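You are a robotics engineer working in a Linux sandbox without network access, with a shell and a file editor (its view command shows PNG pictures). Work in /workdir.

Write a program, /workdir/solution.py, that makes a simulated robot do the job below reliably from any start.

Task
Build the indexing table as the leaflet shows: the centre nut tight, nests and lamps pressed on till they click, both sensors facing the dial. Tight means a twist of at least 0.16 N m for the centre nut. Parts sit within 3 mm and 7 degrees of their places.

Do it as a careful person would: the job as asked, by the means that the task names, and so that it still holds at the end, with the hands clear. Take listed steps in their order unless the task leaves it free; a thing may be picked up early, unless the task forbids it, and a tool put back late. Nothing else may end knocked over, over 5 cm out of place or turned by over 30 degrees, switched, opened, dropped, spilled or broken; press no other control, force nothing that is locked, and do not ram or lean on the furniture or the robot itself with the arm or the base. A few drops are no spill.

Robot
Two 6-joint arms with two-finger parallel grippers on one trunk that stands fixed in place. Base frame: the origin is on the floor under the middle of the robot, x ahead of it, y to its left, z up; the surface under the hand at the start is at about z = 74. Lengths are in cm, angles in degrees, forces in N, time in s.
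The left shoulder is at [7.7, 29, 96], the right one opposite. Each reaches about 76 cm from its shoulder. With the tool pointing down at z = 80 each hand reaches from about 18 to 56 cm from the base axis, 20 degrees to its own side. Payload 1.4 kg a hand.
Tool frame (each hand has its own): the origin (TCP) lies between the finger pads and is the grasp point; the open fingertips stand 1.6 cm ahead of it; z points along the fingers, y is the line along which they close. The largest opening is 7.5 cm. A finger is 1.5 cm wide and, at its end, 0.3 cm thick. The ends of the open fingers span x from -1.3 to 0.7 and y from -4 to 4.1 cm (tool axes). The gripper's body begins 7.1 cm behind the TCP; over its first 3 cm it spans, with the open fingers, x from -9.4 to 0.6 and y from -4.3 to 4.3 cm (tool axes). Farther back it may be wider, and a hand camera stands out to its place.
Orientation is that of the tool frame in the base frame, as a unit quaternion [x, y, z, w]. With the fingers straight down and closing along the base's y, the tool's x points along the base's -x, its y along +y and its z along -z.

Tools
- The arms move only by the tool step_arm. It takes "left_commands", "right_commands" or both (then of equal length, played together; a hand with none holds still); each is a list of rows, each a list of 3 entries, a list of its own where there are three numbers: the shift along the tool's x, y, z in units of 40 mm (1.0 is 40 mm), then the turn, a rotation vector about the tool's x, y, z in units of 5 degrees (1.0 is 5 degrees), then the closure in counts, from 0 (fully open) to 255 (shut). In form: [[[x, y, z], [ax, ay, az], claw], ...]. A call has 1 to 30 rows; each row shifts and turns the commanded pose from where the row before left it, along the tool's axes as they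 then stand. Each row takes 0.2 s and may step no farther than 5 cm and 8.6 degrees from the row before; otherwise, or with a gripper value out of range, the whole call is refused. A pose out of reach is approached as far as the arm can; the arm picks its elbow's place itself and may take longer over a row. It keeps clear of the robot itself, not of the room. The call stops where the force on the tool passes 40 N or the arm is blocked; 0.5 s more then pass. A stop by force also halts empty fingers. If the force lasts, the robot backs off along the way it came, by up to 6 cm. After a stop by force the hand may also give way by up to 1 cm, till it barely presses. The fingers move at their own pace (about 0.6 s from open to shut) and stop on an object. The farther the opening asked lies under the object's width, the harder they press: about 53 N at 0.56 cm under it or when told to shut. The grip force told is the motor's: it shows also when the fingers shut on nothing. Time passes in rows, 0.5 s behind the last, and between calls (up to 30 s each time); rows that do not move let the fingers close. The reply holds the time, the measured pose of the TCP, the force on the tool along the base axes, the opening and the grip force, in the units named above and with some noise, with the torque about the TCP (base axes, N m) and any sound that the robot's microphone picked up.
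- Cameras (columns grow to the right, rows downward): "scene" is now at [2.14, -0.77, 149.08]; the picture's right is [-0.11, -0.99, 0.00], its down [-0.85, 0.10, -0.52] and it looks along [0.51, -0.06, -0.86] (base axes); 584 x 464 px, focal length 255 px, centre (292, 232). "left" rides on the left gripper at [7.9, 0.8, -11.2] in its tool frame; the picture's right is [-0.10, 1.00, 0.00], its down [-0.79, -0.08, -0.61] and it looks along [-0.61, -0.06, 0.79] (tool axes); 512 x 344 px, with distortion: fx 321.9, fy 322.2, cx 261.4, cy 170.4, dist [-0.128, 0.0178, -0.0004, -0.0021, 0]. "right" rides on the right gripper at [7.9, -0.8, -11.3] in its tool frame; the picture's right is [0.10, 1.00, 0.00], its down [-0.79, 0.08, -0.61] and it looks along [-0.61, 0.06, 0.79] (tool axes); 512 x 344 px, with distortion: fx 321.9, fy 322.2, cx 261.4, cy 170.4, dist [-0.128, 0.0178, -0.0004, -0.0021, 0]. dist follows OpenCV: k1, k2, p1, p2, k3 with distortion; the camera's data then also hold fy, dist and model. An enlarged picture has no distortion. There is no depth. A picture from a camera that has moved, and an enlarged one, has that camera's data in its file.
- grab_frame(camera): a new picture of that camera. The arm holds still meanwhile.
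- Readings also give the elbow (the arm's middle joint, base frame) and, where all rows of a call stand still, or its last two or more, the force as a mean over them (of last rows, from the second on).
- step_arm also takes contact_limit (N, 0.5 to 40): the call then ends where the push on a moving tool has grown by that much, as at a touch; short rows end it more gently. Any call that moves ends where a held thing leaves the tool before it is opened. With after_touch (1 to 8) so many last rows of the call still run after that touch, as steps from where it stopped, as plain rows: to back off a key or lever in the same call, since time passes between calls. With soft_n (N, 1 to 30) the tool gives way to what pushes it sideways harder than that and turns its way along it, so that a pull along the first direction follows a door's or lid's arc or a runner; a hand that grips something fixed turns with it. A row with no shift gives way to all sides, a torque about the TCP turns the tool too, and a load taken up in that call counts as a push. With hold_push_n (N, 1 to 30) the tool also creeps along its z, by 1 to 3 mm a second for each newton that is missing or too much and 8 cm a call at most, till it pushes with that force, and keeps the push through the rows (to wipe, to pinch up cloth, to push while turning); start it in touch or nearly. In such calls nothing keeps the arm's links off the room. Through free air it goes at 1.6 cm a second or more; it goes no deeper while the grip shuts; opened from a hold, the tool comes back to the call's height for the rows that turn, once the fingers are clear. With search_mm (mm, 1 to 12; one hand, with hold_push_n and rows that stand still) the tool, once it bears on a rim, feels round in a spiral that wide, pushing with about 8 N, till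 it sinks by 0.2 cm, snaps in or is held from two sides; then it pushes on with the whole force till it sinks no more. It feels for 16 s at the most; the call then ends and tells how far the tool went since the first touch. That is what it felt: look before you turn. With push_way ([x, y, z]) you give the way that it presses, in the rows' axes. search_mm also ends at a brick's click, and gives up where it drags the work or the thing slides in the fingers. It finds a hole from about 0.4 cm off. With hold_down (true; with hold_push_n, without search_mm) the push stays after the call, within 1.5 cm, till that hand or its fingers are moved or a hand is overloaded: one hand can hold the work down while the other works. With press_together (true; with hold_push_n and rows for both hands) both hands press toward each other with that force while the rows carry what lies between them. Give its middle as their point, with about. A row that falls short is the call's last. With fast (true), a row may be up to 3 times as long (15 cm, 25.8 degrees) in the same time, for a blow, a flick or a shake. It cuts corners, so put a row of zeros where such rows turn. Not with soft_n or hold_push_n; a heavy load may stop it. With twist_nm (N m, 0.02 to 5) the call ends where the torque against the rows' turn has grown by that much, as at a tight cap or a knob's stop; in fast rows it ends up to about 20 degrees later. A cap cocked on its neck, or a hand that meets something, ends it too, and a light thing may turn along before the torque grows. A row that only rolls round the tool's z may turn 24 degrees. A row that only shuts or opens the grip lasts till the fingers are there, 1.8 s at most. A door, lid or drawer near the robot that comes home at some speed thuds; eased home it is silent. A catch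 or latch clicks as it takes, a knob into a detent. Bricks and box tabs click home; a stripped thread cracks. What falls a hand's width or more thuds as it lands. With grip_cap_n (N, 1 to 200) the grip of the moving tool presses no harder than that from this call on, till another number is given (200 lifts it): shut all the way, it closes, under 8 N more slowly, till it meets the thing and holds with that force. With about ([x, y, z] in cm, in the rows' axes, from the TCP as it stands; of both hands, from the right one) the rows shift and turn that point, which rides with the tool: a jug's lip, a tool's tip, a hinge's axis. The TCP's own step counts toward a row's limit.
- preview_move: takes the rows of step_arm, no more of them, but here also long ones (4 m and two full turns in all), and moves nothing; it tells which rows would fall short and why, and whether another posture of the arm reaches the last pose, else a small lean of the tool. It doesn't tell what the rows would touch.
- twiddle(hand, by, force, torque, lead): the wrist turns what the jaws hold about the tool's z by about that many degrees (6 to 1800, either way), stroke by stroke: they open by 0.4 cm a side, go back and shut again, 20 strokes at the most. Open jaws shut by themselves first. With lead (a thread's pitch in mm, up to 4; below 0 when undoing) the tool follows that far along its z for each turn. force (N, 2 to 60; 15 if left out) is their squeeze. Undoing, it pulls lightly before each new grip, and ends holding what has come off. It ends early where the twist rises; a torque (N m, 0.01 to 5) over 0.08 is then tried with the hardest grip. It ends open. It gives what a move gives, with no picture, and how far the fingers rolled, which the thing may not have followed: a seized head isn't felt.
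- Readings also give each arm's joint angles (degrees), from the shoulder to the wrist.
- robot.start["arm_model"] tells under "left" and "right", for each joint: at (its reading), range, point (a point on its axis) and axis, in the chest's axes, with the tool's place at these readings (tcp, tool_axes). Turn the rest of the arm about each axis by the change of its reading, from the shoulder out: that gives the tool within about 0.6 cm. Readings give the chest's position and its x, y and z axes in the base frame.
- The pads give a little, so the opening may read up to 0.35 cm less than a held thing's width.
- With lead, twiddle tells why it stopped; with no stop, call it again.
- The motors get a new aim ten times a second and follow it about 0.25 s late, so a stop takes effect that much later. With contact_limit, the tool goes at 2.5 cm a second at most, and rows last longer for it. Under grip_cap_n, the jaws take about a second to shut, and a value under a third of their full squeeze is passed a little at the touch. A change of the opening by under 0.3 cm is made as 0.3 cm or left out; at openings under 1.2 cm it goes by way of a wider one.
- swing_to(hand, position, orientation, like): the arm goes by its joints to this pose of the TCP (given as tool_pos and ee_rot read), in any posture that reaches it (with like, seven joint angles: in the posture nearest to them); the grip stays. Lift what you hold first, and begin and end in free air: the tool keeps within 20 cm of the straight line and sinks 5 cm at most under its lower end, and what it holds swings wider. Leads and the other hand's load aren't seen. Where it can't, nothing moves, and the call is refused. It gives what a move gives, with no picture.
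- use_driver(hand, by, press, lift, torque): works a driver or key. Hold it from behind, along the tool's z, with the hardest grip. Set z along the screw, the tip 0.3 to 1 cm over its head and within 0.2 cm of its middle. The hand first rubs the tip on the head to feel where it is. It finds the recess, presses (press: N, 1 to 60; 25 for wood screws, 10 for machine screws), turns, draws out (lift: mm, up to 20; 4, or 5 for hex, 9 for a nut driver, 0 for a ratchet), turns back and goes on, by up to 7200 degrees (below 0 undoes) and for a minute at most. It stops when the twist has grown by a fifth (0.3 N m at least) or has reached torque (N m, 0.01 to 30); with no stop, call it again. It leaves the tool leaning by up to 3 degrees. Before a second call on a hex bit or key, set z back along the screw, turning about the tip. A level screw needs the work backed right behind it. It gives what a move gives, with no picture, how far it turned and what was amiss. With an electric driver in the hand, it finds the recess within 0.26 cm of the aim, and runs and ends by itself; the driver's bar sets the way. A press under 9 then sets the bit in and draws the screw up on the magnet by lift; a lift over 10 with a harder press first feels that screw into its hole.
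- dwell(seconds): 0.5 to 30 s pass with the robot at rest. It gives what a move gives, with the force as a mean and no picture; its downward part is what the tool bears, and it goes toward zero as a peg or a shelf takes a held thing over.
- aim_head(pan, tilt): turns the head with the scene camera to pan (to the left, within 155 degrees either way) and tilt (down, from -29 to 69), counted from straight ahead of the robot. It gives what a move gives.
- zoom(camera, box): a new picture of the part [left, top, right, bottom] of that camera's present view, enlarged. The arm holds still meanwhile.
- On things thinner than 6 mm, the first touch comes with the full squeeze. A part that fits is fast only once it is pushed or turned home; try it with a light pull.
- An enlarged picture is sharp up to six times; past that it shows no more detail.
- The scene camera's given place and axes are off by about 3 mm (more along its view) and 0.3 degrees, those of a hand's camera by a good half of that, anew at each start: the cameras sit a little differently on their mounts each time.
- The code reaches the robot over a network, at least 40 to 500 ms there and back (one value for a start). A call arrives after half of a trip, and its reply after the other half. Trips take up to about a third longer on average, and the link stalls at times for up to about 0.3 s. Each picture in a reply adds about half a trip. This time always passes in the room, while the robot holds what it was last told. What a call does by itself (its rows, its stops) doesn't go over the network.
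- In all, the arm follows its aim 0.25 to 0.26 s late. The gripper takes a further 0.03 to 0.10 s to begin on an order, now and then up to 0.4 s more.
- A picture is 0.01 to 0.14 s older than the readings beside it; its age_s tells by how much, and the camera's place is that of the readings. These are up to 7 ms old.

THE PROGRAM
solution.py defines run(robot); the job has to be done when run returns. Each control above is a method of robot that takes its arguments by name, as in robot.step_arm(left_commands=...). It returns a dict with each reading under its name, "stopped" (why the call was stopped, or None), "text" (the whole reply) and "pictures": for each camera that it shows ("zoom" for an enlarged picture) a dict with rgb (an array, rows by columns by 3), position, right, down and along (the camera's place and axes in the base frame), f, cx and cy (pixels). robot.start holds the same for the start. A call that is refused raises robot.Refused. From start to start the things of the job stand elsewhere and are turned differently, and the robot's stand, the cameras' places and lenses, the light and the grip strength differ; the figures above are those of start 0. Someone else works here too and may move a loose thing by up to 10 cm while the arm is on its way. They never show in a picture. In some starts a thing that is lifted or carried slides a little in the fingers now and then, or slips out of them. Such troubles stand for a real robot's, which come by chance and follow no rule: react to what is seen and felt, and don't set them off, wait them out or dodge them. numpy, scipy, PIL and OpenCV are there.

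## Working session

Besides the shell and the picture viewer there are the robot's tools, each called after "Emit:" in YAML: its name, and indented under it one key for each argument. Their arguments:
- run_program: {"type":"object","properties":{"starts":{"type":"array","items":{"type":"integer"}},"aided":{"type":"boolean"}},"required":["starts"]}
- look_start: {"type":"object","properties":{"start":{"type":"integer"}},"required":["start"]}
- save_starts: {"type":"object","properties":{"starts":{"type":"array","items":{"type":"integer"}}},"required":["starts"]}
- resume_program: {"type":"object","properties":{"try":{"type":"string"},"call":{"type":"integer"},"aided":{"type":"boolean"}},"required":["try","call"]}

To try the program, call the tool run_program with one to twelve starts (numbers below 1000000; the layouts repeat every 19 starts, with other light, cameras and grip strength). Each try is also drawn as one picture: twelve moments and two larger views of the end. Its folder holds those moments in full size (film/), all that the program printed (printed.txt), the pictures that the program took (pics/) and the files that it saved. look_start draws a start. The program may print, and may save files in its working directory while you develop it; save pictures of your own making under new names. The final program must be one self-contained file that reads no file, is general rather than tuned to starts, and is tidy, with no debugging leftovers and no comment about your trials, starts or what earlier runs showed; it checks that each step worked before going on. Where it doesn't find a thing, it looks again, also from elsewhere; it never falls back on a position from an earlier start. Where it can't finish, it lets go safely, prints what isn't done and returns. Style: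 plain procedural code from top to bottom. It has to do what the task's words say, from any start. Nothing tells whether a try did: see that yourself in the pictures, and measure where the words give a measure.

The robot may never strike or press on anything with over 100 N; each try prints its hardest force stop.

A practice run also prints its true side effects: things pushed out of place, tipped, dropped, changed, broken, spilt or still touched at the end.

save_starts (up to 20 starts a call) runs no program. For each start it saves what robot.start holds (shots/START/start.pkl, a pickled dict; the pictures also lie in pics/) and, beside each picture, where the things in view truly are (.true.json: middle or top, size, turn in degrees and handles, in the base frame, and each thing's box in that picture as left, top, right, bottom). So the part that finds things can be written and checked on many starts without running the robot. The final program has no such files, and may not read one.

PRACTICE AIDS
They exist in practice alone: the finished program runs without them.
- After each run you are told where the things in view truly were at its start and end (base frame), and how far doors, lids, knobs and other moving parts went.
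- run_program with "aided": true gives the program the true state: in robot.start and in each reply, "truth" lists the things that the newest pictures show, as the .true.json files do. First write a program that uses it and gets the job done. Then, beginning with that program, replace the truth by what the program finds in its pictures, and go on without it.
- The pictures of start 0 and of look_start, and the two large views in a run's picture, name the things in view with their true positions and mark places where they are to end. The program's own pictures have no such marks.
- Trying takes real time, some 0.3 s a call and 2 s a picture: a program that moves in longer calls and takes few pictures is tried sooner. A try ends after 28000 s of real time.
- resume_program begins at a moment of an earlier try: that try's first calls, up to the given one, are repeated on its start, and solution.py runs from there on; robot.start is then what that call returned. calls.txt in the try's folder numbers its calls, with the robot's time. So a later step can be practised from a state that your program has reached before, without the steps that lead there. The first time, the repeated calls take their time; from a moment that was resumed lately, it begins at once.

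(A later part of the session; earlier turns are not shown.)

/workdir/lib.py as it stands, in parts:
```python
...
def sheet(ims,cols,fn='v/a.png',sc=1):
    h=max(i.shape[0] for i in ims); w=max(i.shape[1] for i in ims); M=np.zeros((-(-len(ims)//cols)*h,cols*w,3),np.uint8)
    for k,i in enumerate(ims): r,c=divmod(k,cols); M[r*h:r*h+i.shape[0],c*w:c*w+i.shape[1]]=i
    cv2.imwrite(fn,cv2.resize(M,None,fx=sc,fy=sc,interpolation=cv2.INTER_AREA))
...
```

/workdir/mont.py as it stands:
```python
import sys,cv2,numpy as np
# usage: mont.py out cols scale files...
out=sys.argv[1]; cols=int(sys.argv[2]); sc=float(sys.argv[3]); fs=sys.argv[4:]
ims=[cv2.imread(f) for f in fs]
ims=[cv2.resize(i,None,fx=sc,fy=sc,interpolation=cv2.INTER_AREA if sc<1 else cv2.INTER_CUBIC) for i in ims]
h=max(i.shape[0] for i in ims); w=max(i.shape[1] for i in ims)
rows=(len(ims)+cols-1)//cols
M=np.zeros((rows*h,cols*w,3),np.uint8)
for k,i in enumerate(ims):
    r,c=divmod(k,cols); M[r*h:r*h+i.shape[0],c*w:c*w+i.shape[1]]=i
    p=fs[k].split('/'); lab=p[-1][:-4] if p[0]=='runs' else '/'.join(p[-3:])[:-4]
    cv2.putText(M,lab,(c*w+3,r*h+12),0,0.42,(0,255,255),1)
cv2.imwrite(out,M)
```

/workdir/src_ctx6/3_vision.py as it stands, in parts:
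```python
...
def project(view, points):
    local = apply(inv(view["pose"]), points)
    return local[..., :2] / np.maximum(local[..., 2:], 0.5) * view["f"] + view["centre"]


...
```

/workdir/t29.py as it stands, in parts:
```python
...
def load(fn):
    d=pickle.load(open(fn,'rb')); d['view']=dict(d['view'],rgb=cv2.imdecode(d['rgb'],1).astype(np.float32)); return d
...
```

```bash
cd /workdir && cat src/9_job.py xf.py devhooks.py lib.py build.py; ls runs | tail -15
```

```text
# ---------------------------------------------------------------- the job

def carry(job, plan, step):
    log('CARRY', plan.part.kind, '->', step.name if plan.spot is None else plan.spot[:2, 3], plan.arm.hand, 'tilt', GRIP_TILTS[plan.choice[1]], 'short', GRIP_SHORTS[plan.choice[1]], 'cost', plan.cost, 'from', plan.part.pose[:2, 3])
    for arm in job.arms.values():
        if arm is not plan.arm:
            park(job, arm)
    plan.part.failures.append(plan.choice)
    pick_up(job, plan.arm, plan.part, plan.grip)
    if plan.arm.load is not None and plan.spot is None:
        put_on(job, plan.arm, step)
    elif plan.arm.load is not None:
        put_down(job, plan.arm, plan.spot)
    plan.part.failures.pop()


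def make_way(job, part, step):
    """A plan that clears away a neighbour which keeps the hands from a part."""
    others = [other for other in loose_parts(job) if other is not part and norm(other.pose[:2, 3] - part.pose[:2, 3]) < 25]
    others.sort(key=lambda other: norm(other.pose[:2, 3] - part.pose[:2, 3]))
    for group in [[other] for other in others] + [others[:count] for count in range(2, len(others) + 1)]:
        if np.isfinite(plan_carry(job, part, step, scenery(job, part, *group)).cost):
            plan = min((plan_carry(job, other) for other in group), key=lambda plan: plan.cost)
            if np.isfinite(plan.cost):
                return plan
    return None


def shut_in(job, part):
    """How much more awkward a part will be to take once the steps before its own are done."""
    steps = list(job.steps.values())
    last = max(index for index, step in enumerate(steps) if step.kind == part.kind)
    built = [SimpleNamespace(kind=step.kind, pose=seat_of(job, step)) for step in steps[:last]]
    costs = []
    for parts in (built, [step.part for step in done_steps(job)]):
        grounds = grounds_of(job, placed(BASE, job.base) + solids_of(parts))
        costs.append(min((grip_costs(arm, part.kind, part.pose, grounds) + askew(part.kind, 30)).min() for arm in job.arms.values()))
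    return np.isfinite(costs[1]) and costs[0] > costs[1] + 1.6


def next_plan(job, step):
    """What to carry next: a part that the table would shut in, else the step's own or what blocks it."""
    for part in loose_parts(job) if not done_steps(job) else ():
        if shut_in(job, part):
            plan = plan_carry(job, part)
            plan = plan if np.isfinite(plan.cost) else make_way(job, part, None)
            if plan:
                return plan
    parts = loose_parts(job, step.kind)
    require(parts, "it is not in sight")
    plan = min((plan_carry(job, part, step) for part in parts), key=lambda plan: plan.cost)
    plan = plan if np.isfinite(plan.cost) else make_way(job, plan.part, step)
    require(plan, "no hand gets at it")
    return plan


def clear_hands(job):
    """After a setback: lets go of what is stuck, puts down what else is held, and frees the fingers."""
    for arm in job.arms.values():
        if arm.load is not None and holds_fast(job, arm):
            arm.load.astray = True
            let_go(job, arm)
        spots = [] if arm.load is None else [flat(*spot) for spot in free_spots(job, arm.load)]
        spots.sort(key=lambda spot: turn_costs(job, arm, spot, turns_of(arm.load.kind), 0).min())
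        for spot in spots:
            if arm.load is not None:
                with suppress(RuntimeError, job.robot.Refused):
                    put_down(job, arm, spot)
        arm.load = None
        set_gap(job, arm, arm.asked_gap or arm.gap + JAW_PLAY)


def work(job):
    """Does the steps in their order. It looks round first, after each setback and when all is built."""
    setbacks, stale = Counter(), True
    for _ in range(150):
        step = next_step(job)
        try:
            if stale:
                clear_hands(job)
                look_round(job)
            elif step:
                carry(job, next_plan(job, step), step)
            else:
                return
            stale = step is not None and next_step(job) is None
        except (RuntimeError, job.robot.Refused) as trouble:
            name = step.name if step else "last look"
            print(f"{name}: {trouble}")
            log('TROUBLE', name, trouble); shot(job, 'trouble%d' % _N[1])
            setbacks[name], stale = setbacks[name] + 1, True
            if setbacks[name] > 6:
                return


def new_job(robot):
    steps = leaflet_steps()
    parts = [SimpleNamespace(kind=step.kind, pose=None, astray=False, clicked=False, failures=[]) for step in steps.values()]
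    job = SimpleNamespace(robot=robot, base=None, steps=steps, parts=parts,
                          arms={hand: new_arm(hand, robot.start) for hand in SIDES},
                          wide={hand: as_view(robot.start["pictures"][hand]) for hand in SIDES})
    for arm in job.arms.values():
        stay(job, arm)
    return job


def run(robot):
    job = new_job(robot)
    work(job)
    for _ in range(2):
        with suppress(RuntimeError, robot.Refused):
            clear_hands(job)
            for arm in job.arms.values():
                park(job, arm)
    undone = [step.name for step in job.steps.values() if step.part is None]
    print("Not done: " + ", ".join(undone) if undone else "The indexing table is built.")

def run(robot):
    robot=_Robot(robot); VERBOSE[0]=False; KEEP[0]=True
    go(restore(robot,BLOB) if 'BLOB' in globals() else new_job(robot))

# ======== dev hooks
import pickle, time, os, base64, traceback
np.set_printoptions(precision=2,suppress=True,linewidth=200)
_LOG=open('log.txt','w'); _N=[0,0,0.]; _T0=time.time()
def log(*a):
    print('[%d %.0f]'%(_N[1],_N[2]),*[round(float(x),3) if isinstance(x,(float,np.floating)) else x for x in a],file=_LOG,flush=True)
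def _draw(view,items,blockers=()):
    im=np.clip(view['rgb'][:,:,::-1],0,255).astype(np.uint8).copy()
    for (model,T),col in zip(items,[(0,255,255),(255,0,255),(0,255,0),(0,128,255)]*19):
        X,u,n=visible_edges(view,model,T,blockers)
        for x,y in u: cv2.circle(im,(int(x*16),int(y*16)),9,col,-1,cv2.LINE_AA,4)
    return im
_fit=fit; KEEP=[False]
def fit(view,model,T,spread,blockers=(),reaches=(6,4,3,2)):
    f=_fit(view,model,T,spread,blockers,reaches)
    if view['rgb'].shape[1]==512:
        _N[0]+=1; os.makedirs('f',exist_ok=True)
        im=_draw(view,[(model,f['pose'])],blockers); cv2.putText(im,'%d c%d %.2f'%(_N[0],_N[1],f['share']),(4,14),0,.5,(0,0,255),1)
        cv2.imwrite('f/%03d.jpg'%_N[0],im)
        name=next((k for k,v in KINDS.items() if v.model[0]['corners'] is model[0]['corners']),'model')
        log('   fit',_N[0],name,'share %.2f n %d'%(f['share'],f['count']),step_to(T,f['pose']))
        if KEEP[0]: pickle.dump(dict(rgb=cv2.imencode('.png',np.clip(view['rgb'],0,255).astype('uint8'))[1],view={k:view[k] for k in('f','centre','pose')},name=name,T=T,pose=f['pose'],blockers=blockers,spread=spread,model=model),open('f/%03d.pkl'%_N[0],'wb'))
    return f
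class _Robot:
    def __init__(s,r): s._r=r; s.start=r.start; s.Refused=r.Refused; s.last=r.start
    def __getattr__(s,n):
        def call(**kw):
            r=getattr(s._r,n)(**kw); _N[1]+=1
            if 'time_s' in r: _N[2]=r['time_s']; s.last=r
            opts={k:v for k,v in kw.items() if not k.endswith('commands')}
            if n not in('zoom','grab_frame'):
                h=kw.get('hand') or ('left' if 'left_commands' in kw else 'right')
                extra={k:v for k,v in r.items() if k not in s.start and k not in('stopped','text','pictures','truth','stops so far') and not k.startswith('stopped') and 'allow' not in k and 'mean' not in k}
                if VERBOSE[0] or r.get('stopped') or extra: log('  ',n,h[0],len(kw.get(h+'_commands',[])),opts or '','F',r.get(h+'_wrist_force'),'gap',r.get(h+'_finger_gap'),r.get(h+'_finger_force'),r.get('stopped') or '',extra or '')
            return r
        return call
VERBOSE=[True]
def checkpoint(job,name):
    d={k:v for k,v in vars(job).items() if k not in('robot','wide')}
    d['wide']={h:dict(v,rgb=np.zeros((344,512,0))) for h,v in job.wide.items()}
    pickle.dump((d,_N[1]),open(f'ck_{name}.pkl','wb')); log('checkpoint',name,'call',_N[1])
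def restore(robot,blob):
    d,n=pickle.loads(base64.b64decode(blob)); _N[1]=n
    return SimpleNamespace(robot=robot,**d)
def shot(job,name,cam='scene',at=None,mag=5):
    p=job.robot.grab_frame(camera=cam)['pictures'][cam]
    if at is not None:
        v=as_view(p); size=np.array(p['rgb'].shape[1::-1]); c=np.clip(project(v,at),size/mag/2,size-size/mag/2)
        p=job.robot.zoom(camera=cam,box=np.r_[c-size/mag/2,c+size/mag/2].tolist())['pictures']['zoom']
    cv2.imwrite(f's_{name}.jpg',p['rgb'][:,:,::-1]); return p

def keep_survey(job,view):
    im=_draw(view,[(KINDS[p.kind].model,p.pose) for p in job.parts if p.pose is not None]); cv2.imwrite('survey%d.jpg'%_N[1],im)
    cv2.imwrite('survey%d.png'%_N[1],np.clip(view['rgb'][:,:,::-1],0,255).astype('uint8'))
    pickle.dump(dict(view={k:view[k] for k in('f','centre','pose')},job={k:v for k,v in vars(job).items() if k not in('robot','wide')}),open('survey%d.pkl'%_N[1],'wb'))
_next_plan=next_plan; _CK=set()
def next_plan(job,step):
    if step.name not in _CK: _CK.add(step.name); checkpoint(job,step.name.replace(' ','_'))
    return _next_plan(job,step)
def go(job):
    try:
        work(job)
        if next_step(job): log('FAILED',next_step(job).name)
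        checkpoint(job,'end')
        clear_hands(job)
        for arm in job.arms.values(): park(job,arm)
        shot(job,'end',at=apply(job.base,(1.5,-2,3)),mag=4)
    except Exception: log('CRASH',traceback.format_exc())
    log('END',len(done_steps(job)),'real',time.time()-_T0)

import glob,pickle,time,os
for f in sorted(glob.glob('/workdir/src/[1-9]_*.py')): exec(compile(open(f).read(),f,'exec'))
np.set_printoptions(precision=2,suppress=True,linewidth=170)
def draw(view,items,sc=1,blockers=()):
    im=cv2.resize(np.clip(view['rgb'][:,:,::-1],0,255).astype(np.uint8),None,fx=sc,fy=sc,interpolation=cv2.INTER_CUBIC)
    for (model,T),col in zip(items,[(0,255,255),(255,0,255),(0,255,0),(0,128,255)]*19):
        X,u,n=visible_edges(view,model,T,blockers)
        for x,y in (u+.5)*sc-.5: cv2.circle(im,(int(x*16),int(y*16)),10,col,-1,cv2.LINE_AA,4)
    return im
def sheet(ims,cols,fn='v/a.png',sc=1):
    h=max(i.shape[0] for i in ims); w=max(i.shape[1] for i in ims); M=np.zeros((-(-len(ims)//cols)*h,cols*w,3),np.uint8)
    for k,i in enumerate(ims): r,c=divmod(k,cols); M[r*h:r*h+i.shape[0],c*w:c*w+i.shape[1]]=i
    cv2.imwrite(fn,cv2.resize(M,None,fx=sc,fy=sc,interpolation=cv2.INTER_AREA))
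def log(*a): pass
# usage: build.py [exp.py [checkpoint.pkl]]  -> solution.py   (no args: clean build, log(...) lines stripped)
import sys,glob,base64,re
s=''.join(open(f).read() for f in sorted(glob.glob('/workdir/src/[1-9]_*.py')))
if len(sys.argv)>1:
    s+=open('/workdir/devhooks.py').read()
    if len(sys.argv)>2: s+='BLOB=%r\n'%base64.b64encode(open(sys.argv[2],'rb').read())
    s+=open(sys.argv[1]).read()
else: s=re.sub(r'(?m)^ *log\(.*\n','',s)
open('/workdir/solution.py','w').write(s.rstrip('\n')+'\n'); compile(s,'solution','exec')
031_start15
031_start6
031_start8
032_start10
032_start14
032_start16
032_start19
032_start2
032_start22
032_start25
032_start27
032_start30
032_start31
032_start35
032_start36
```

```bash
cd /workdir && grep -E "CARRY|REPLAN|TROUBLE|FAILED|CRASH|SURVEY|turn cost|SLID|END" runs/032_start2/log.txt | cut -c1-200 | sed -n 1,200p | awk 'NR>28 && NR<62'; echo; grep -E "CARRY|REPLAN|TROUBLE|FAILED|CRASH|SURVEY|turn cost|SLID|END" runs/032_start2/log.txt | cut -c1-200 | tail -8
```

```text
[662 1060] CARRY yellow workpiece -> [35.  0.] right tilt 55.0 short 0.0 cost 7.127 from [ 76.03 -35.61]
[665 1069]   REPLAN [ 0.12  0.01 -0.    0.    0.   -0.  ]
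[665 1069] CARRY yellow workpiece -> [35.  0.] right tilt 55.0 short 0.0 cost 7.761 from [ 76.15 -35.6 ]
[690 1097]   turn cost 1.89
[698 1114] CARRY yellow workpiece -> yellow workpiece right tilt 20.0 short 0.0 cost 0.395 from [35.68  0.91]
[711 1129]   turn cost 0.197
[723 1148] CARRY red workpiece -> red workpiece right tilt 20.0 short 0.0 cost 0.395 from [ 52.19 -55.93]
[744 1173]   turn cost 0.205
[757 1199] CARRY post -> [36.  0.] left tilt 0.0 short 0.0 cost 7.19 from [39.76 29.53]
[770 1225]   turn cost 0.0
[778 1242] CARRY post -> far post right tilt 40.0 short 0.0 cost 5.69 from [35.97  0.08]
[782 1261] TROUBLE far post it isn't where it was
[795 1269] SURVEY [('post', array([35.87,  0.58, 74.  ]), False)]
[795 1269] CARRY post -> far post right tilt 40.0 short 0.0 cost 6.69 from [35.87  0.58]
[811 1299]   turn cost inf
[811 1299] TROUBLE far post the hand can't set it there with this grip
[815 1305]   turn cost 0.791
[833 1324] SURVEY []
[833 1324] CARRY post -> [36.  0.] right tilt 0.0 short 0.0 cost 7.19 from [ 38.62 -54.18]
[849 1352]   turn cost 0.0
[857 1369] CARRY post -> [36.  0.] left tilt 0.0 short 0.0 cost 7.19 from [35.76  0.08]
[869 1398]   turn cost 0.0
[876 1408] CARRY post -> [36.  0.] left tilt 0.0 short 0.0 cost 7.19 from [35.88  0.01]
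[887 1425]   turn cost 0.0
[894 1435] CARRY post -> [36.  0.] left tilt 0.0 short 0.0 cost 7.19 from [35.93  0.05]
[910 1458]   turn cost 0.0
[917 1468] CARRY post -> [36.  0.] left tilt 0.0 short 0.0 cost 7.19 from [35.95  0.22]
[932 1490]   turn cost 0.0
[939 1500] CARRY post -> [36.  0.] left tilt 0.0 short 0.0 cost 7.19 from [35.95 -0.07]
[953 1520]   turn cost 0.0
[960 1530] CARRY post -> [36.  0.] left tilt 0.0 short 0.0 cost 7.19 from [35.83 -0.  ]
[973 1550]   turn cost 0.0
[980 1560] CARRY post -> [36.  0.] left tilt 0.0 short 0.0 cost 7.19 from [35.88  0.1 ]

[3339 4974] CARRY post -> [36.  0.] left tilt 0.0 short 0.0 cost 7.19 from [36.01  0.04]
[3354 4995]   turn cost 0.0
[3361 5005] CARRY post -> [36.  0.] left tilt 0.0 short 0.0 cost 7.19 from [35.93  0.04]
[3377 5029]   turn cost 0.0
[3384 5039] CARRY post -> [36.  0.] left tilt 0.0 short 0.0 cost 7.19 from [35.86  0.08]
[3395 5057]   turn cost 0.0
[3402 5067] FAILED far post
[3407 5075] END 14 real 4589.872
```

```bash
cd /workdir && for s in 19 25; do echo == $s; grep -n -E "CARRY post|REPLAN|TROUBLE|FAILED|CRASH|SURVEY|find post|by hand|look post|grip miss|END" runs/032_start$s/log.txt | cut -c1-200 | awk '/CARRY post/{f=1} f' | head -60; done
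```

```text
== 19
647:[746 1220] CARRY post -> far post left tilt 30.0 short 0.0 cost 2.988 from [36.97 26.73]
650:[750 1237]   look post 0.844 0.77 [ 0.04  0.22 -0.19  0.02 -0.04  1.09]
653:[752 1239]   look post 0.796 0.826 [ 0.01 -0.   -0.22  0.12  0.17 -0.07]
656:[756 1242]   look post 0.803 0.856 [-0.03 -0.01 -0.2   0.23  0.19  0.11]
657:[756 1242]   grip miss [ 0.06 -0.02 -0.1 ]
661:[759 1247] TROUBLE far post it slipped out of the fingers
667:[772 1253]   find post True [0.27, 0.19, 0.04, 0.04, 0.02, 0.01]
668:[772 1253] SURVEY [('post', None, True)]
725:[774 1290]   find post True [0.66, 0.47, 0.43, 0.3, 0.26, 0.25]
726:[774 1290]   by hand left 17 2 []
727:[775 1325] CARRY post -> far post left tilt 30.0 short 0.0 cost 3.413 from [61.09 13.27]
730:[778 1337]   look post 0.776 0.866 [ 0.08  0.15 -0.24 -0.02 -0.06  0.88]
733:[780 1339]   look post 0.813 0.856 [-0.04 -0.07 -0.26  0.33 -0.05 -0.26]
736:[787 1346]   look post 0.819 0.874 [-0.04 -0.1  -0.25  0.52 -0.08 -0.41]
737:[787 1346]   grip miss [ 0.01  0.08 -0.09]
752:[800 1368] CARRY post -> [31.  0.] right tilt -20.0 short 0.0 cost 5.563 from [50.82 -6.8 ]
755:[804 1383]   look post 0.37 0.472 [ -0.42   1.17   0.01  -0.31  -0.58 -13.67]
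756:[804 1383] TROUBLE left post it isn't where it was
763:[817 1391]   find post True [0.3, 0.28, 0.05, 0.04, 0.03, 0.01]
764:[817 1391] SURVEY [('post', None, True)]
823:[819 1427]   find post True [0.41, 0.4, 0.2, 0.14, 0.13, 0.12]
824:[819 1427]   by hand left 17 2 []
825:[820 1462] CARRY post -> left post left tilt -10.0 short 0.0 cost 2.559 from [44.04 14.2 ]
828:[823 1473]   look post 0.208 0.353 [-1.43 -1.59  0.65  0.5   3.96 33.82]
829:[823 1473] TROUBLE left post it isn't where it was
836:[836 1481]   find post True [0.27, 0.25, 0.06, 0.03, -0.01, -0.04]
837:[836 1481] SURVEY [('post', None, True)]
841:[838 1518]   by hand left 17 2 []
842:[839 1523] CARRY post -> left post left tilt 0.0 short 0.0 cost 0.617 from [44.15 17.01]
845:[842 1530]   look post 0.416 0.335 [-0.35  0.97 -1.37  0.05  0.01 -0.28]
846:[842 1530] TROUBLE left post it isn't where it was
853:[855 1536]   find post True [0.34, 0.28, 0.08, 0.04, 0.0, -0.0]
854:[855 1536] SURVEY [('post', None, True)]
908:[857 1573]   find post True [0.43, 0.13, -0.01, -0.12, -0.15, -0.19]
909:[857 1573]   by hand left 17 2 []
910:[858 1608] CARRY post -> left post left tilt -20.0 short 0.0 cost 3.814 from [44.04 14.15]
913:[861 1618]   look post 0.409 0.417 [ 0.9  -0.12 -0.34  2.24 -0.25 30.92]
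914:[861 1618] TROUBLE left post it isn't where it was
921:[874 1627]   find post True [0.33, 0.32, 0.13, 0.06, 0.04, 0.04]
922:[874 1627] SURVEY [('post', None, True)]
926:[876 1663]   by hand left 17 2 []
927:[877 1669] CARRY post -> left post left tilt 10.0 short 0.0 cost 1.699 from [44.12 17.  ]
930:[880 1675]   look post 0.658 0.539 [ 0.32 -0.32 -0.37  0.18 -0.07  0.15]
933:[882 1677]   look post 0.569 0.465 [-0.16 -0.07 -0.83  0.28 -0.09 -1.46]
934:[882 1677] TROUBLE left post it isn't where it was
941:[895 1684]   find post True [0.31, 0.29, 0.1, -0.02, -0.03, -0.05]
942:[895 1684] SURVEY [('post', None, True)]
946:[897 1720]   by hand left 17 2 []
947:[898 1726] CARRY post -> left post left tilt 20.0 short 0.0 cost 1.995 from [44.05 16.38]
950:[901 1732]   look post 0.456 0.318 [-0.34  0.9  -1.35 -0.01 -0.   15.79]
951:[901 1732] TROUBLE left post it isn't where it was
958:[914 1739]   find post True [0.26, 0.25, 0.02, 0.02, -0.0, -0.02]
959:[914 1739] SURVEY [('post', None, True)]
963:[916 1776]   by hand left 17 2 []
964:[917 1781] CARRY post -> left post left tilt -10.0 short 0.0 cost 3.556 from [44.15 16.97]
967:[920 1789]   look post 0.547 0.572 [-0.14 -0.29 -0.14  0.23 -0.19  0.25]
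970:[922 1791]   look post 0.517 0.572 [ 0.05 -0.06 -0.01  0.28 -0.15 -0.04]
973:[930 1799]   look post 0.511 0.555 [ 0.19 -0.06 -0.24  0.39 -0.21 -0.14]
974:[930 1799]   grip miss [-0.   -0.11  0.27]
977:[933 1802]   look post 0.517 0.549 [ 0.17 -0.04 -0.4   0.49 -0.38  0.2 ]
== 25
588:[657 1270] CARRY post -> [32.  9.] left tilt 0.0 short 0.0 cost 3.622 from [38.96 28.75]
591:[661 1290]   look post 0.797 0.785 [-0.05  0.16 -0.18  0.12  0.01 -0.61]
594:[663 1292]   look post 0.791 0.827 [-0.02 -0.06 -0.21  0.33  0.01  0.27]
597:[669 1300]   look post 0.756 0.784 [ 0.02 -0.13 -0.18  0.34 -0.13 -0.06]
598:[669 1300]   grip miss [-0.12  0.1  -0.08]
606:[677 1315] CARRY post -> far post right tilt 25.0 short 0.0 cost 2.122 from [31.89  8.85]
609:[681 1332]   look post 0.876 0.745 [-0.07  0.46  0.19  0.1   0.15 -0.21]
612:[683 1335]   look post 0.844 0.892 [-0.14  0.11  0.17  0.07  0.16  0.13]
615:[689 1343]   look post 0.737 0.904 [-0.09  0.12  0.23  0.12  0.16  0.16]
616:[689 1343]   grip miss [ 0.02  0.03 -0.12]
631:[702 1369] CARRY post -> left post left tilt 25.0 short 0.0 cost 0.617 from [54.54 38.11]
634:[706 1382]   look post 0.906 0.75 [-0.24 -0.08 -0.2   0.08  0.11 -0.3 ]
637:[708 1384]   look post 0.801 0.85 [ 0.06  0.06 -0.32 -0.18  0.2  -0.11]
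640:[715 1393]   look post 0.684 0.868 [ 0.11 -0.   -0.32 -0.2   0.32 -0.22]
641:[715 1393]   grip miss [-0.07  0.1  -0.09]
645:[718 1402] TROUBLE left post it slipped out of the fingers
652:[733 1409] SURVEY [('post', array([50.22, 21.9 , 74.  ]), False)]
653:[733 1409] CARRY post -> left post left tilt 15.0 short 0.0 cost 0.887 from [50.22 21.9 ]
656:[736 1424]   look post 0.756 0.764 [-0.15  0.06 -0.21  0.01  0.09  0.17]
659:[738 1426]   look post 0.726 0.808 [-0.06 -0.05 -0.31  0.11  0.33 -0.1 ]
662:[743 1433]   look post 0.674 0.868 [-0.07 -0.08 -0.28  0.27  0.45 -0.52]
663:[743 1433]   grip miss [-0.06  0.02 -0.11]
667:[746 1441] TROUBLE left post it slipped out of the fingers
674:[761 1449]   find post True [0.27, 0.24, 0.21, 0.14, -0.06, -0.06]
675:[761 1449] SURVEY [('post', None, True)]
692:[763 1490]   by hand left 17 2 []
693:[764 1498] CARRY post -> left post left tilt 35.0 short 0.0 cost 1.21 from [45.12 12.69]
696:[767 1507]   look post 0.134 0.277 [-0.67 -0.66  1.54  0.02 -0.01 -0.94]
697:[767 1507] TROUBLE left post it isn't where it was
704:[782 1516]   find post True [0.56, 0.32, 0.08, 0.03, 0.01, 0.0]
705:[782 1516] SURVEY [('post', array([40.94, 13.15, 75.34]), True)]
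706:[782 1516] TROUBLE left post no hand gets at it
713:[796 1556] SURVEY []
714:[796 1556] TROUBLE left post no hand gets at it
721:[810 1580] SURVEY []
722:[810 1580] TROUBLE left post no hand gets at it
729:[824 1603] SURVEY []
730:[824 1603] TROUBLE left post no hand gets at it
731:[825 1603] FAILED left post
733:[829 1626] END 15 real 1518.789
```

```bash
cd /workdir && ls runs/032_start2 | head -60; ls runs/032_start19 runs/032_start25 | grep -v ck_ ; sed -n '/\[757 1199\] CARRY/,/\[815 1305\]/p' runs/032_start2/log.txt | cut -c1-180; grep CAL runs/032_start2/log.txt
```

```text
calls.txt
ck_blue_workpiece.pkl
ck_centre_nut.pkl
ck_crank.pkl
ck_dial.pkl
ck_end.pkl
ck_far_post.pkl
ck_green_workpiece.pkl
ck_nest_for_blue.pkl
ck_nest_for_green.pkl
ck_nest_for_red.pkl
ck_nest_for_yellow.pkl
ck_red_workpiece.pkl
ck_short_bush.pkl
ck_star_wheel.pkl
ck_tall_bush.pkl
ck_yellow_workpiece.pkl
f
film
film.png
log.txt
pics
printed.txt
s_end.jpg
s_trouble782.jpg
s_trouble811.jpg
solution.py
survey25.jpg
survey25.pkl
survey25.png
survey795.jpg
survey795.pkl
survey795.png
survey833.jpg
survey833.pkl
survey833.png
runs/032_start19:
calls.txt
f
film
film.png
log.txt
pics
printed.txt
s_end.jpg
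s_trouble759.jpg
s_trouble804.jpg
s_trouble823.jpg
s_trouble842.jpg
s_trouble861.jpg
s_trouble882.jpg
s_trouble901.jpg
s_trouble937.jpg
solution.py
survey25.jpg
survey25.pkl
survey25.png
survey772.jpg
survey772.pkl
survey772.png
survey774.jpg
survey774.pkl
survey774.png
survey817.jpg
survey817.pkl
survey817.png
survey819.jpg
survey819.pkl
survey819.png
survey836.jpg
survey836.pkl
survey836.png
survey838.jpg
survey838.pkl
survey838.png
survey855.jpg
survey855.pkl
survey855.png
survey857.jpg
survey857.pkl
survey857.png
survey874.jpg
survey874.pkl
survey874.png
survey876.jpg
survey876.pkl
survey876.png
survey895.jpg
survey895.pkl
survey895.png
survey897.jpg
survey897.pkl
survey897.png
survey914.jpg
survey914.pkl
survey914.png
survey916.jpg
survey916.pkl
survey916.png

runs/032_start25:
calls.txt
f
film
film.png
log.txt
pics
printed.txt
s_end.jpg
s_trouble472.jpg
s_trouble718.jpg
s_trouble746.jpg
s_trouble767.jpg
s_trouble782.jpg
s_trouble796.jpg
s_trouble810.jpg
s_trouble824.jpg
solution.py
survey29.jpg
survey29.pkl
survey29.png
survey487.jpg
survey487.pkl
survey487.png
survey733.jpg
survey733.pkl
survey733.png
survey761.jpg
survey761.pkl
survey761.png
survey763.jpg
survey763.pkl
survey763.png
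survey782.jpg
survey782.pkl
survey782.png
survey796.jpg
survey796.pkl
survey796.png
survey810.jpg
survey810.pkl
survey810.png
survey824.jpg
survey824.pkl
survey824.png
[757 1199] CARRY post -> [36.  0.] left tilt 0.0 short 0.0 cost 7.19 from [39.76 29.53]
[761 1215]    fit 253 post share 0.88 n 163 [ 0.02 -0.06  0.21  0.09 -0.07  0.01]
[761 1215]    fit 254 post share 0.89 n 163 [-0.    0.01  0.03  0.06 -0.06 -0.03]
[761 1215]   look post 0.85 0.89 [-0.36  0.39 -0.08  0.15 -0.13 -0.01]
[763 1217]    fit 255 post share 0.90 n 173 [-0.03 -0.    0.04  0.06 -0.03 -0.12]
[763 1217]    fit 256 post share 0.89 n 173 [-0.    0.    0.    0.04 -0.02  0.03]
[763 1217]   look post 0.794 0.89 [-0.03  0.   -0.04  0.25 -0.19 -0.08]
[769 1223]    fit 257 post share 0.89 n 167 [-0.03 -0.02  0.01  0.02 -0.04 -0.33]
[769 1223]    fit 258 post share 0.89 n 167 [ 0.    0.    0.    0.03 -0.03 -2.87]
[769 1223]   look post 0.707 0.886 [-0.06 -0.02 -0.02  0.3  -0.26 -0.28]
[769 1223]   grip miss [-0.01 -0.02 -0.03]
[770 1225]   gap 2.74
[770 1225]   turn cost 0.0
[773 1233]    fit 259 post share 0.82 n 138 [-0.04  0.09 -0.02  0.   -0.08 -0.01]
[773 1233]    fit 260 post share 0.82 n 138 [-0.05  0.09 -0.01  0.02 -0.09 -0.  ]
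[773 1233]   hold [-0.04  0.09 -0.02  0.   -0.08 -0.01] 0.819 loose [-0.05  0.09 -0.01  0.02 -0.09 -0.  ] 0.819 
[774 1236]   sink 0.0 [-0.01 -0.09  0.19 -0.24 -0.08  0.03]
[775 1238]   sink -0.815 [-0.02 -0.08  0.14 -0.04 -0.05  0.05]
[778 1242] CARRY post -> far post right tilt 40.0 short 0.0 cost 5.69 from [35.97  0.08]
[782 1261]    fit 261 post share 0.47 n 134 [ 0.19 -0.06  0.14 -0.06  0.01 -0.03]
[782 1261]    fit 262 post share 0.34 n 154 [-0.07 -0.13 -0.01  0.03 -0.01 -4.02]
[782 1261]   look post 0.624 0.344 [ 0.06 -0.75  0.78 -0.03  0.   13.95]
[782 1261] TROUBLE far post it isn't where it was
[795 1269]   still red workpiece 0.596
[795 1269]   still yellow workpiece 0.664
[795 1269]   still green workpiece 0.91
[795 1269]   still blue workpiece 0.559
[795 1269]   missing ['post']
[795 1269] SURVEY [('post', array([35.87,  0.58, 74.  ]), False)]
[795 1269] CARRY post -> far post right tilt 40.0 short 0.0 cost 6.69 from [35.87  0.58]
[798 1285]    fit 263 post share 0.47 n 132 [ 0.19  0.01 -0.17  0.   -0.   -0.36]
[798 1285]    fit 264 post share 0.89 n 128 [-0.2   0.01 -0.13  0.   -0.03  0.52]
[798 1285]   look post 0.37 0.891 [ 0.08  0.05  0.11  0.   -0.04  0.15]
[800 1287]    fit 265 post share 0.55 n 174 [-0.04  0.16  0.23  0.15 -0.01 -7.76]
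[800 1287]    fit 266 post share 0.79 n 140 [ 0.19 -0.02  0.    0.04 -0.1  -1.15]
[800 1287]   look post 0.919 0.793 [ 0.05  0.08  0.08  0.19 -0.1   0.09]
[810 1297]    fit 267 post share 0.77 n 157 [ 0.06 -0.    0.18  0.06  0.05 -0.07]
[810 1297]    fit 268 post share 0.78 n 157 [ 0.01  0.01  0.06  0.04  0.05 -0.01]
[810 1297]   look post 0.895 0.777 [ 0.08  0.08  0.15  0.3  -0.    0.02]
[810 1297]   grip miss [-0.04 -0.02 -0.15]
[811 1299]   gap 2.74
[811 1299]   turn cost inf
[811 1299] TROUBLE far post the hand can't set it there with this grip
[815 1305]   pull 1.855
[36 39] CAL left 5 [ 0.63 -0.1  -0.12 -0.16  0.29  3.13 -0.69 -0.94 -0.2   0.15  0.21  0.01 -0.07  0.12  0.22 -0.1   0.    0.05]
[48 60] CAL right 5 [-0.84 -0.4   0.02 -0.56 -0.84  2.54 -0.89 -0.02 -0.35  0.14  0.19  0.01  0.03  0.05  0.36  0.18 -0.01 -0.03]
```

```bash
cd /workdir && python3 - <<'E'
import cv2,numpy as np
a=cv2.imread('runs/032_start2/survey795.jpg'); print(a.shape)
h,w=a.shape[:2]
b=cv2.resize(a,None,fx=0.6,fy=0.6,interpolation=cv2.INTER_AREA)
cv2.imwrite('v/a.png',b)
E
python3 mont.py v/b.png 3 0.8 runs/032_start2/f/26{1,2,3,4,5,8}.jpg
```

```text
(696, 2256, 3)
```

View /workdir/v/a.png

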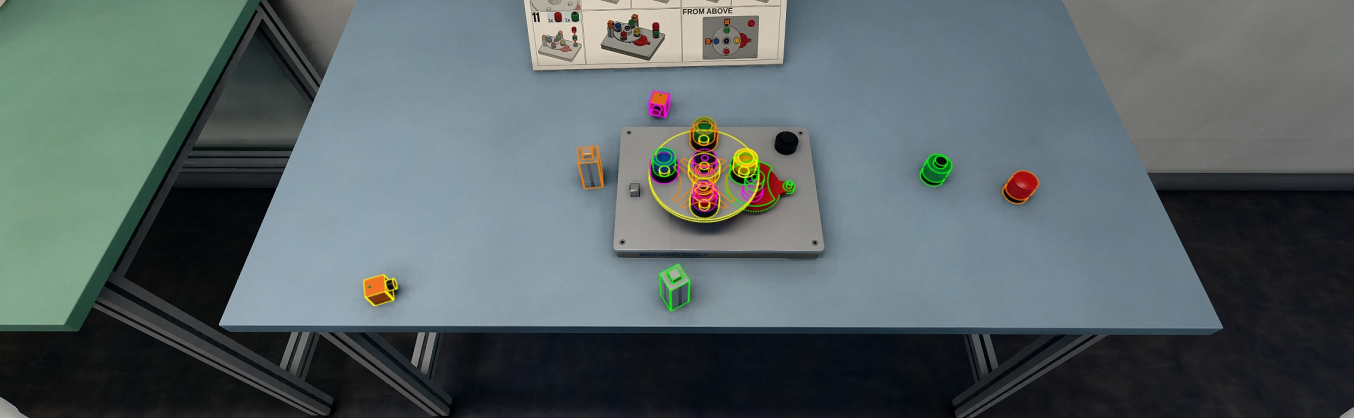

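View /workdir/v/b.png

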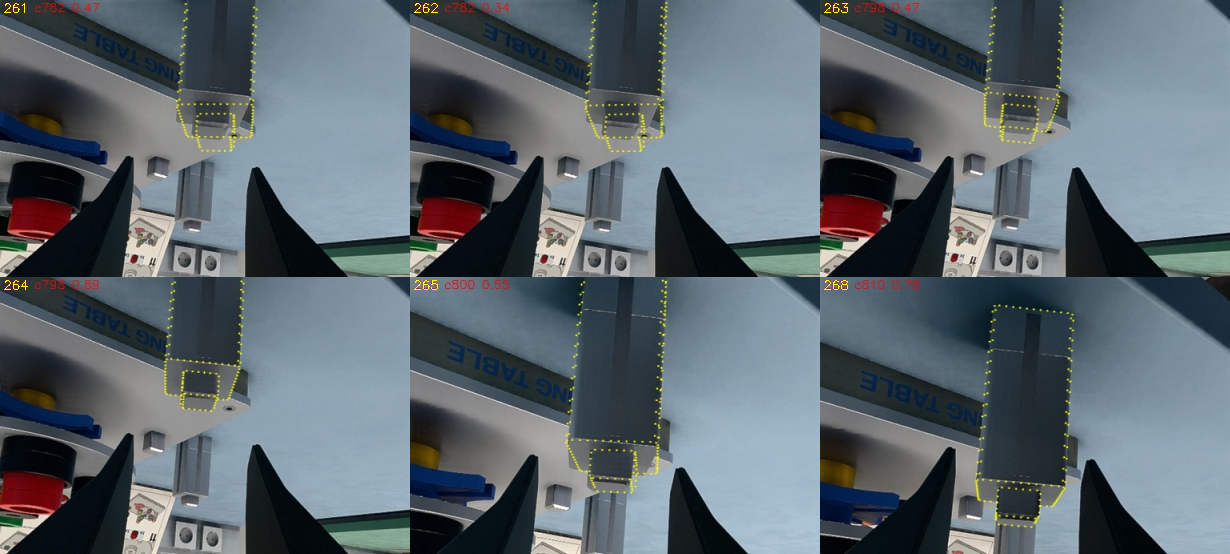

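```bash
cd /workdir && python3 - <<'E'
import cv2,numpy as np,pickle
from lib import *
ims=[]
for run,n in(('032_start19',772),('032_start19',817),('032_start25',761),('032_start25',782)):
    d=pickle.load(open(f'runs/{run}/survey{n}.pkl','rb')); a=cv2.imread(f'runs/{run}/survey{n}.png')
    u=project(d['view'],np.array([45,10,75.])).astype(int)
    ims.append(cv2.resize(a[u[1]-130:u[1]+110,u[0]-190:u[0]+170],None,fx=1.4,fy=1.4,interpolation=cv2.INTER_CUBIC))
for run,n in(('032_start19',774),('032_start25',763)):
    ims.append(cv2.imread(f'runs/{run}/survey{n}.jpg'))
sheet(ims,3)
E
grep -h -B3 "slipped out" runs/03[012]_start*/log.txt | grep -E "left the tool|TROUBLE" | cut -c1-220
```

```text
[132 224]    step_arm l 17  F [-0.3, 0.5, 0.9] gap 0.0 41.1 stopped in row 6 (left hand): the held thing left the tool; the commanded pose is now the measured one 
[133 224] TROUBLE star wheel it slipped out of the fingers
[303 705]    step_arm l 1 {'grip_cap_n': 25} F [0.8, -0.3, -0.7] gap 0.61 0.1 stopped in row 1 (left hand): the held thing left the tool; the commanded pose is now the measured one 
[304 706] TROUBLE centre nut it slipped out of the fingers
[54 101]    step_arm l 13  F [-2.5, 1.6, 0.3] gap 0.0 44.8 stopped in row 11 (left hand): the held thing left the tool; the commanded pose is now the measured one 
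[55 102] TROUBLE tall bush it slipped out of the fingers
[382 775]    step_arm r 15 {'twist_nm': 0.28, 'grip_cap_n': 25} F [-3.0, -1.6, -0.7] gap 0.68 0.0 stopped in row 5 (right hand): the held thing left the tool; the commanded pose is now the measured one 
[383 776] TROUBLE centre nut it slipped out of the fingers
[164 275]    step_arm l 17  F [-0.5, -1.0, -1.0] gap 0.0 38.4 stopped in row 7 (left hand): the held thing left the tool; the commanded pose is now the measured one 
[165 276] TROUBLE dial it slipped out of the fingers
[758 1246]    step_arm l 20  F [-1.0, 0.3, -0.3] gap 0.0 41.0 stopped in row 7 (left hand): the held thing left the tool; the commanded pose is now the measured one 
[759 1247] TROUBLE far post it slipped out of the fingers
[717 1401]    step_arm l 30  F [-0.7, 0.8, 0.0] gap 0.0 42.7 stopped in row 16 (left hand): the held thing left the tool; the commanded pose is now the measured one 
[718 1402] TROUBLE left post it slipped out of the fingers
[745 1440]    step_arm l 29  F [-0.1, -1.0, -0.3] gap 0.0 42.1 stopped in row 16 (left hand): the held thing left the tool; the commanded pose is now the measured one 
[746 1441] TROUBLE left post it slipped out of the fingers
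```

View /workdir/v/a.png

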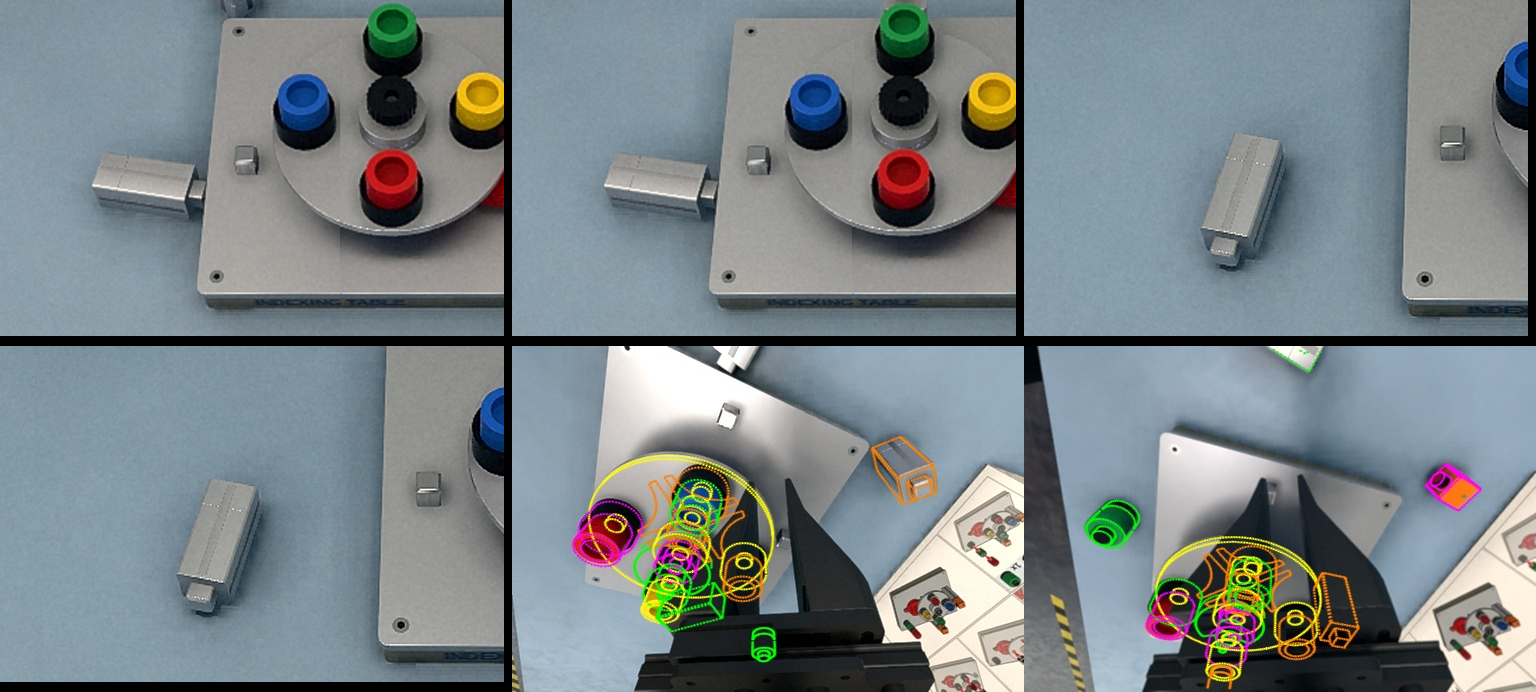

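```bash
cd /workdir && for s in 16 35; do echo == $s; grep -E "CAL|CARRY|REPLAN|TROUBLE|FAILED|CRASH|SURVEY|END" runs/032_start$s/log.txt | cut -c1-170; done; sed -n '/CARRY nest -> \[.*short 1.2/,/TROUBLE/p' runs/032_start16/log.txt | cut -c1-170 | head -30
```

```text
== 16
[25 11] SURVEY []
[36 38] CAL left 5 [ 1.11  0.07 -0.09  0.72  2.08  1.76  0.62 -0.22 -0.22  0.21  0.24  0.04  0.03  0.03  0.1   0.03  0.04  0.02]
[48 59] CAL right 5 [-0.89  0.2  -0.02 -0.98 -1.23 -1.39 -0.07  0.12 -0.09  0.11  0.29  0.07  0.03  0.08 -0.12  0.23 -0.12 -0.12]
[49 65] CARRY tall bush -> tall bush left tilt 30.0 short 0.0 cost 1.889 from [38.25 12.8 ]
[80 134] CARRY short bush -> short bush right tilt 25.0 short 0.0 cost 1.221 from [ 39.81 -14.14]
[106 180] CARRY crank -> crank right tilt 25.0 short 0.0 cost 1.217 from [ 60.31 -33.15]
[135 221] CARRY star wheel -> star wheel left tilt 20.0 short 0.0 cost 0.995 from [38.85 32.37]
[161 267] CARRY dial -> dial left tilt 20.0 short 0.0 cost 0.395 from [55.78 36.07]
[199 327] CARRY nut -> centre nut left tilt 25.0 short 0.0 cost 1.217 from [55.8  55.46]
[435 703] CARRY nest -> nest for blue left tilt 0.0 short 0.0 cost 0.136 from [37.19 -0.77]
[438 721] TROUBLE nest for blue it isn't where it was
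[452 731] SURVEY [('nest', array([37.01, -7.3 , 74.  ]), False)]
[452 731] CARRY nest -> nest for blue left tilt 15.0 short 0.0 cost 0.222 from [37.01 -7.3 ]
[482 789] CARRY nest -> [37.  0.] right tilt 20.0 short 0.0 cost 2.711 from [ 58.68 -19.46]
[501 830] CARRY nest -> nest for green left tilt 25.0 short 0.0 cost 0.816 from [37.    0.15]
[527 882] CARRY nest -> [37.  0.] right tilt 40.0 short 0.0 cost 3.895 from [ 68.33 -17.44]
[548 924] CARRY nest -> nest for yellow left tilt 25.0 short 0.0 cost 0.617 from [37.5   0.58]
[575 974] CARRY nest -> [37.  0.] right tilt 58.5 short 1.2 cost 24.684 from [70.82 -0.54]
[588 1001] TROUBLE nest for red the jaws missed it
[601 1009] SURVEY [('nest', array([71.49,  0.57, 74.  ]), False)]
[601 1009] TROUBLE nest for red no hand gets at it
[613 1018] SURVEY []
[613 1018] TROUBLE nest for red no hand gets at it
[625 1026] SURVEY []
[625 1026] TROUBLE nest for red no hand gets at it
[637 1034] SURVEY []
[637 1034] TROUBLE nest for red no hand gets at it
[649 1043] SURVEY []
[649 1043] TROUBLE nest for red no hand gets at it
[661 1051] SURVEY []
[661 1051] TROUBLE nest for red no hand gets at it
[662 1051] FAILED nest for red
[666 1059] END 9 real 991.239
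== 35
[25 12] SURVEY []
[36 53] CAL left 5 [ 0.88 -0.01 -0.05  0.79  2.15  1.43 -0.62 -0.1  -0.09  0.19  0.24  0.05  0.06  0.04  0.08 -0.    0.01 -0.02]
[48 79] CAL right 5 [-1.03  0.07  0.07 -0.96 -1.2  -1.6  -1.61  0.2  -0.11  0.12  0.33  0.09  0.04  0.07 -0.23  0.19 -0.14 -0.13]
[49 85] CARRY tall bush -> tall bush left tilt 30.0 short 0.0 cost 1.889 from [36.82 12.78]
[78 162] CARRY short bush -> short bush right tilt 25.0 short 0.0 cost 1.221 from [ 38.33 -14.21]
[104 216] CARRY crank -> crank right tilt 25.0 short 0.0 cost 1.217 from [ 58.79 -33.27]
[133 268] CARRY star wheel -> star wheel left tilt 20.0 short 0.0 cost 0.995 from [37.45 32.37]
[161 325] CARRY dial -> dial left tilt 20.0 short 0.0 cost 0.395 from [54.37 36.01]
[203 421] CARRY nut -> centre nut left tilt 25.0 short 0.0 cost 1.217 from [54.41 55.4 ]
[428 857] CARRY nest -> nest for blue left tilt 0.0 short 0.0 cost 0.086 from [35.74 -0.81]
[456 919] CARRY nest -> [35.  0.] right tilt 20.0 short 0.0 cost 2.717 from [ 57.18 -19.56]
[481 975] CARRY nest -> nest for green left tilt 25.0 short 0.0 cost 0.822 from [34.93  0.07]
[512 1041] CARRY nest -> [35.  0.] right tilt 40.0 short 0.0 cost 3.871 from [ 66.79 -17.54]
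[540 1101] CARRY nest -> nest for yellow left tilt 25.0 short 0.0 cost 0.617 from [35.47  0.5 ]
[567 1159] CARRY nest -> [35.  0.] right tilt 57.0 short 1.2 cost 23.561 from [69.3  -0.64]
[588 1202] TROUBLE nest for red the jaws missed it
[601 1212] SURVEY [('nest', array([70.22,  0.1 , 74.  ]), False)]
[601 1212] TROUBLE nest for red no hand gets at it
[613 1226] SURVEY []
[613 1226] TROUBLE nest for red no hand gets at it
[625 1240] SURVEY []
[625 1240] TROUBLE nest for red no hand gets at it
[637 1253] SURVEY []
[637 1253] TROUBLE nest for red no hand gets at it
[649 1267] SURVEY []
[649 1267] TROUBLE nest for red no hand gets at it
[661 1280] SURVEY []
[661 1280] TROUBLE nest for red no hand gets at it
[662 1280] FAILED nest for red
[666 1294] END 9 real 1103.338
[575 974] CARRY nest -> [37.  0.] right tilt 58.5 short 1.2 cost 24.684 from [70.82 -0.54]
[579 991]    fit 176 nest share 0.93 n 69 [-0.35 -0.35  0.2  -0.07 -0.02 -0.  ]
[579 991]    fit 177 nest share 0.93 n 69 [-0.02 -0.01  0.07 -0.07 -0.01 -0.  ]
[579 991]   look nest 0.651 0.928 [-0.01 -0.56 -0.35 -0.14 -0.03 -0.  ]
[581 992]    fit 178 nest share 0.98 n 50 [ 0.28  0.1   0.01 -0.09 -0.06  0.  ]
[581 992]    fit 179 nest share 0.98 n 50 [ 0.08 -0.01 -0.   -0.07 -0.07 -0.  ]
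[581 992]   look nest 0.743 0.98 [-0.07  0.41 -0.39 -0.3  -0.16  0.  ]
[587 998]    fit 180 nest share 0.99 n 69 [-0.1  -0.16  0.06 -0.06  0.09 -0.  ]
[587 998]    fit 181 nest share 1.00 n 69 [-0.02 -0.03  0.   -0.06  0.08 -0.  ]
[587 998]   look nest 1.013 1.0 [-0.16  0.23 -0.57 -0.43  0.01 -0.  ]
[587 998]   grip miss [0.04 0.17 0.15]
[588 1001]   gap 0.0
[588 1001] TROUBLE nest for red the jaws missed it
```

```bash
cd /workdir && python3 - <<'E'
import cv2,glob
f=sorted(glob.glob('runs/032_start16/survey*.jpg'),key=lambda s:int(s.split('survey')[1][:-4]))[0]
a=cv2.imread(f); cv2.imwrite('v/a.png',cv2.resize(a,None,fx=0.6,fy=0.6,interpolation=cv2.INTER_AREA))
E
cat t5.py
```

```text
from lib import *
import sys,lib
def mkjob(s):
    L=pickle.load(open(f'shots/lay{s}.pkl','rb'))
    arms={h:SimpleNamespace(hand=h,errors=USUAL_ERRORS,load=None) for h in SIDES}
    return SimpleNamespace(base=L['base'],leaflet=L['leaflet'],bench=L['bench'],parts=[SimpleNamespace(kind=k,pose=T,failures=[],astray=False,clicked=False) for k,T in L['parts']],steps=leaflet_steps(),arms=arms)
if __name__=='__main__':
  for s in map(int,sys.argv[1:]):
    job=mkjob(s); t0=time.time(); out=[]
    for _ in range(40):
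        st=next_step(job)
        if not st: break
        try: pl=next_plan(job,st)
        except RuntimeError as e: out.append('FAIL %s %s'%(st.name,e)); break
        sh=GRIP_SHORTS[pl.choice[1]]
        txt=f'{pl.part.kind[:9]}:{pl.arm.hand[0]}{GRIP_TILTS[pl.choice[1]]:.0f}'+(f's{sh}' if sh else '')+('>' if pl.spot is not None else '')+f'({pl.cost:.1f})'
        if pl.spot is not None or pl.cost>3: out.append(txt)
        if pl.spot is not None: pl.part.pose=pl.spot
        else: st.part=pl.part; restack(job)
    print(s,'%.0fs'%(time.time()-t0),' | '.join(out),flush=True)
```

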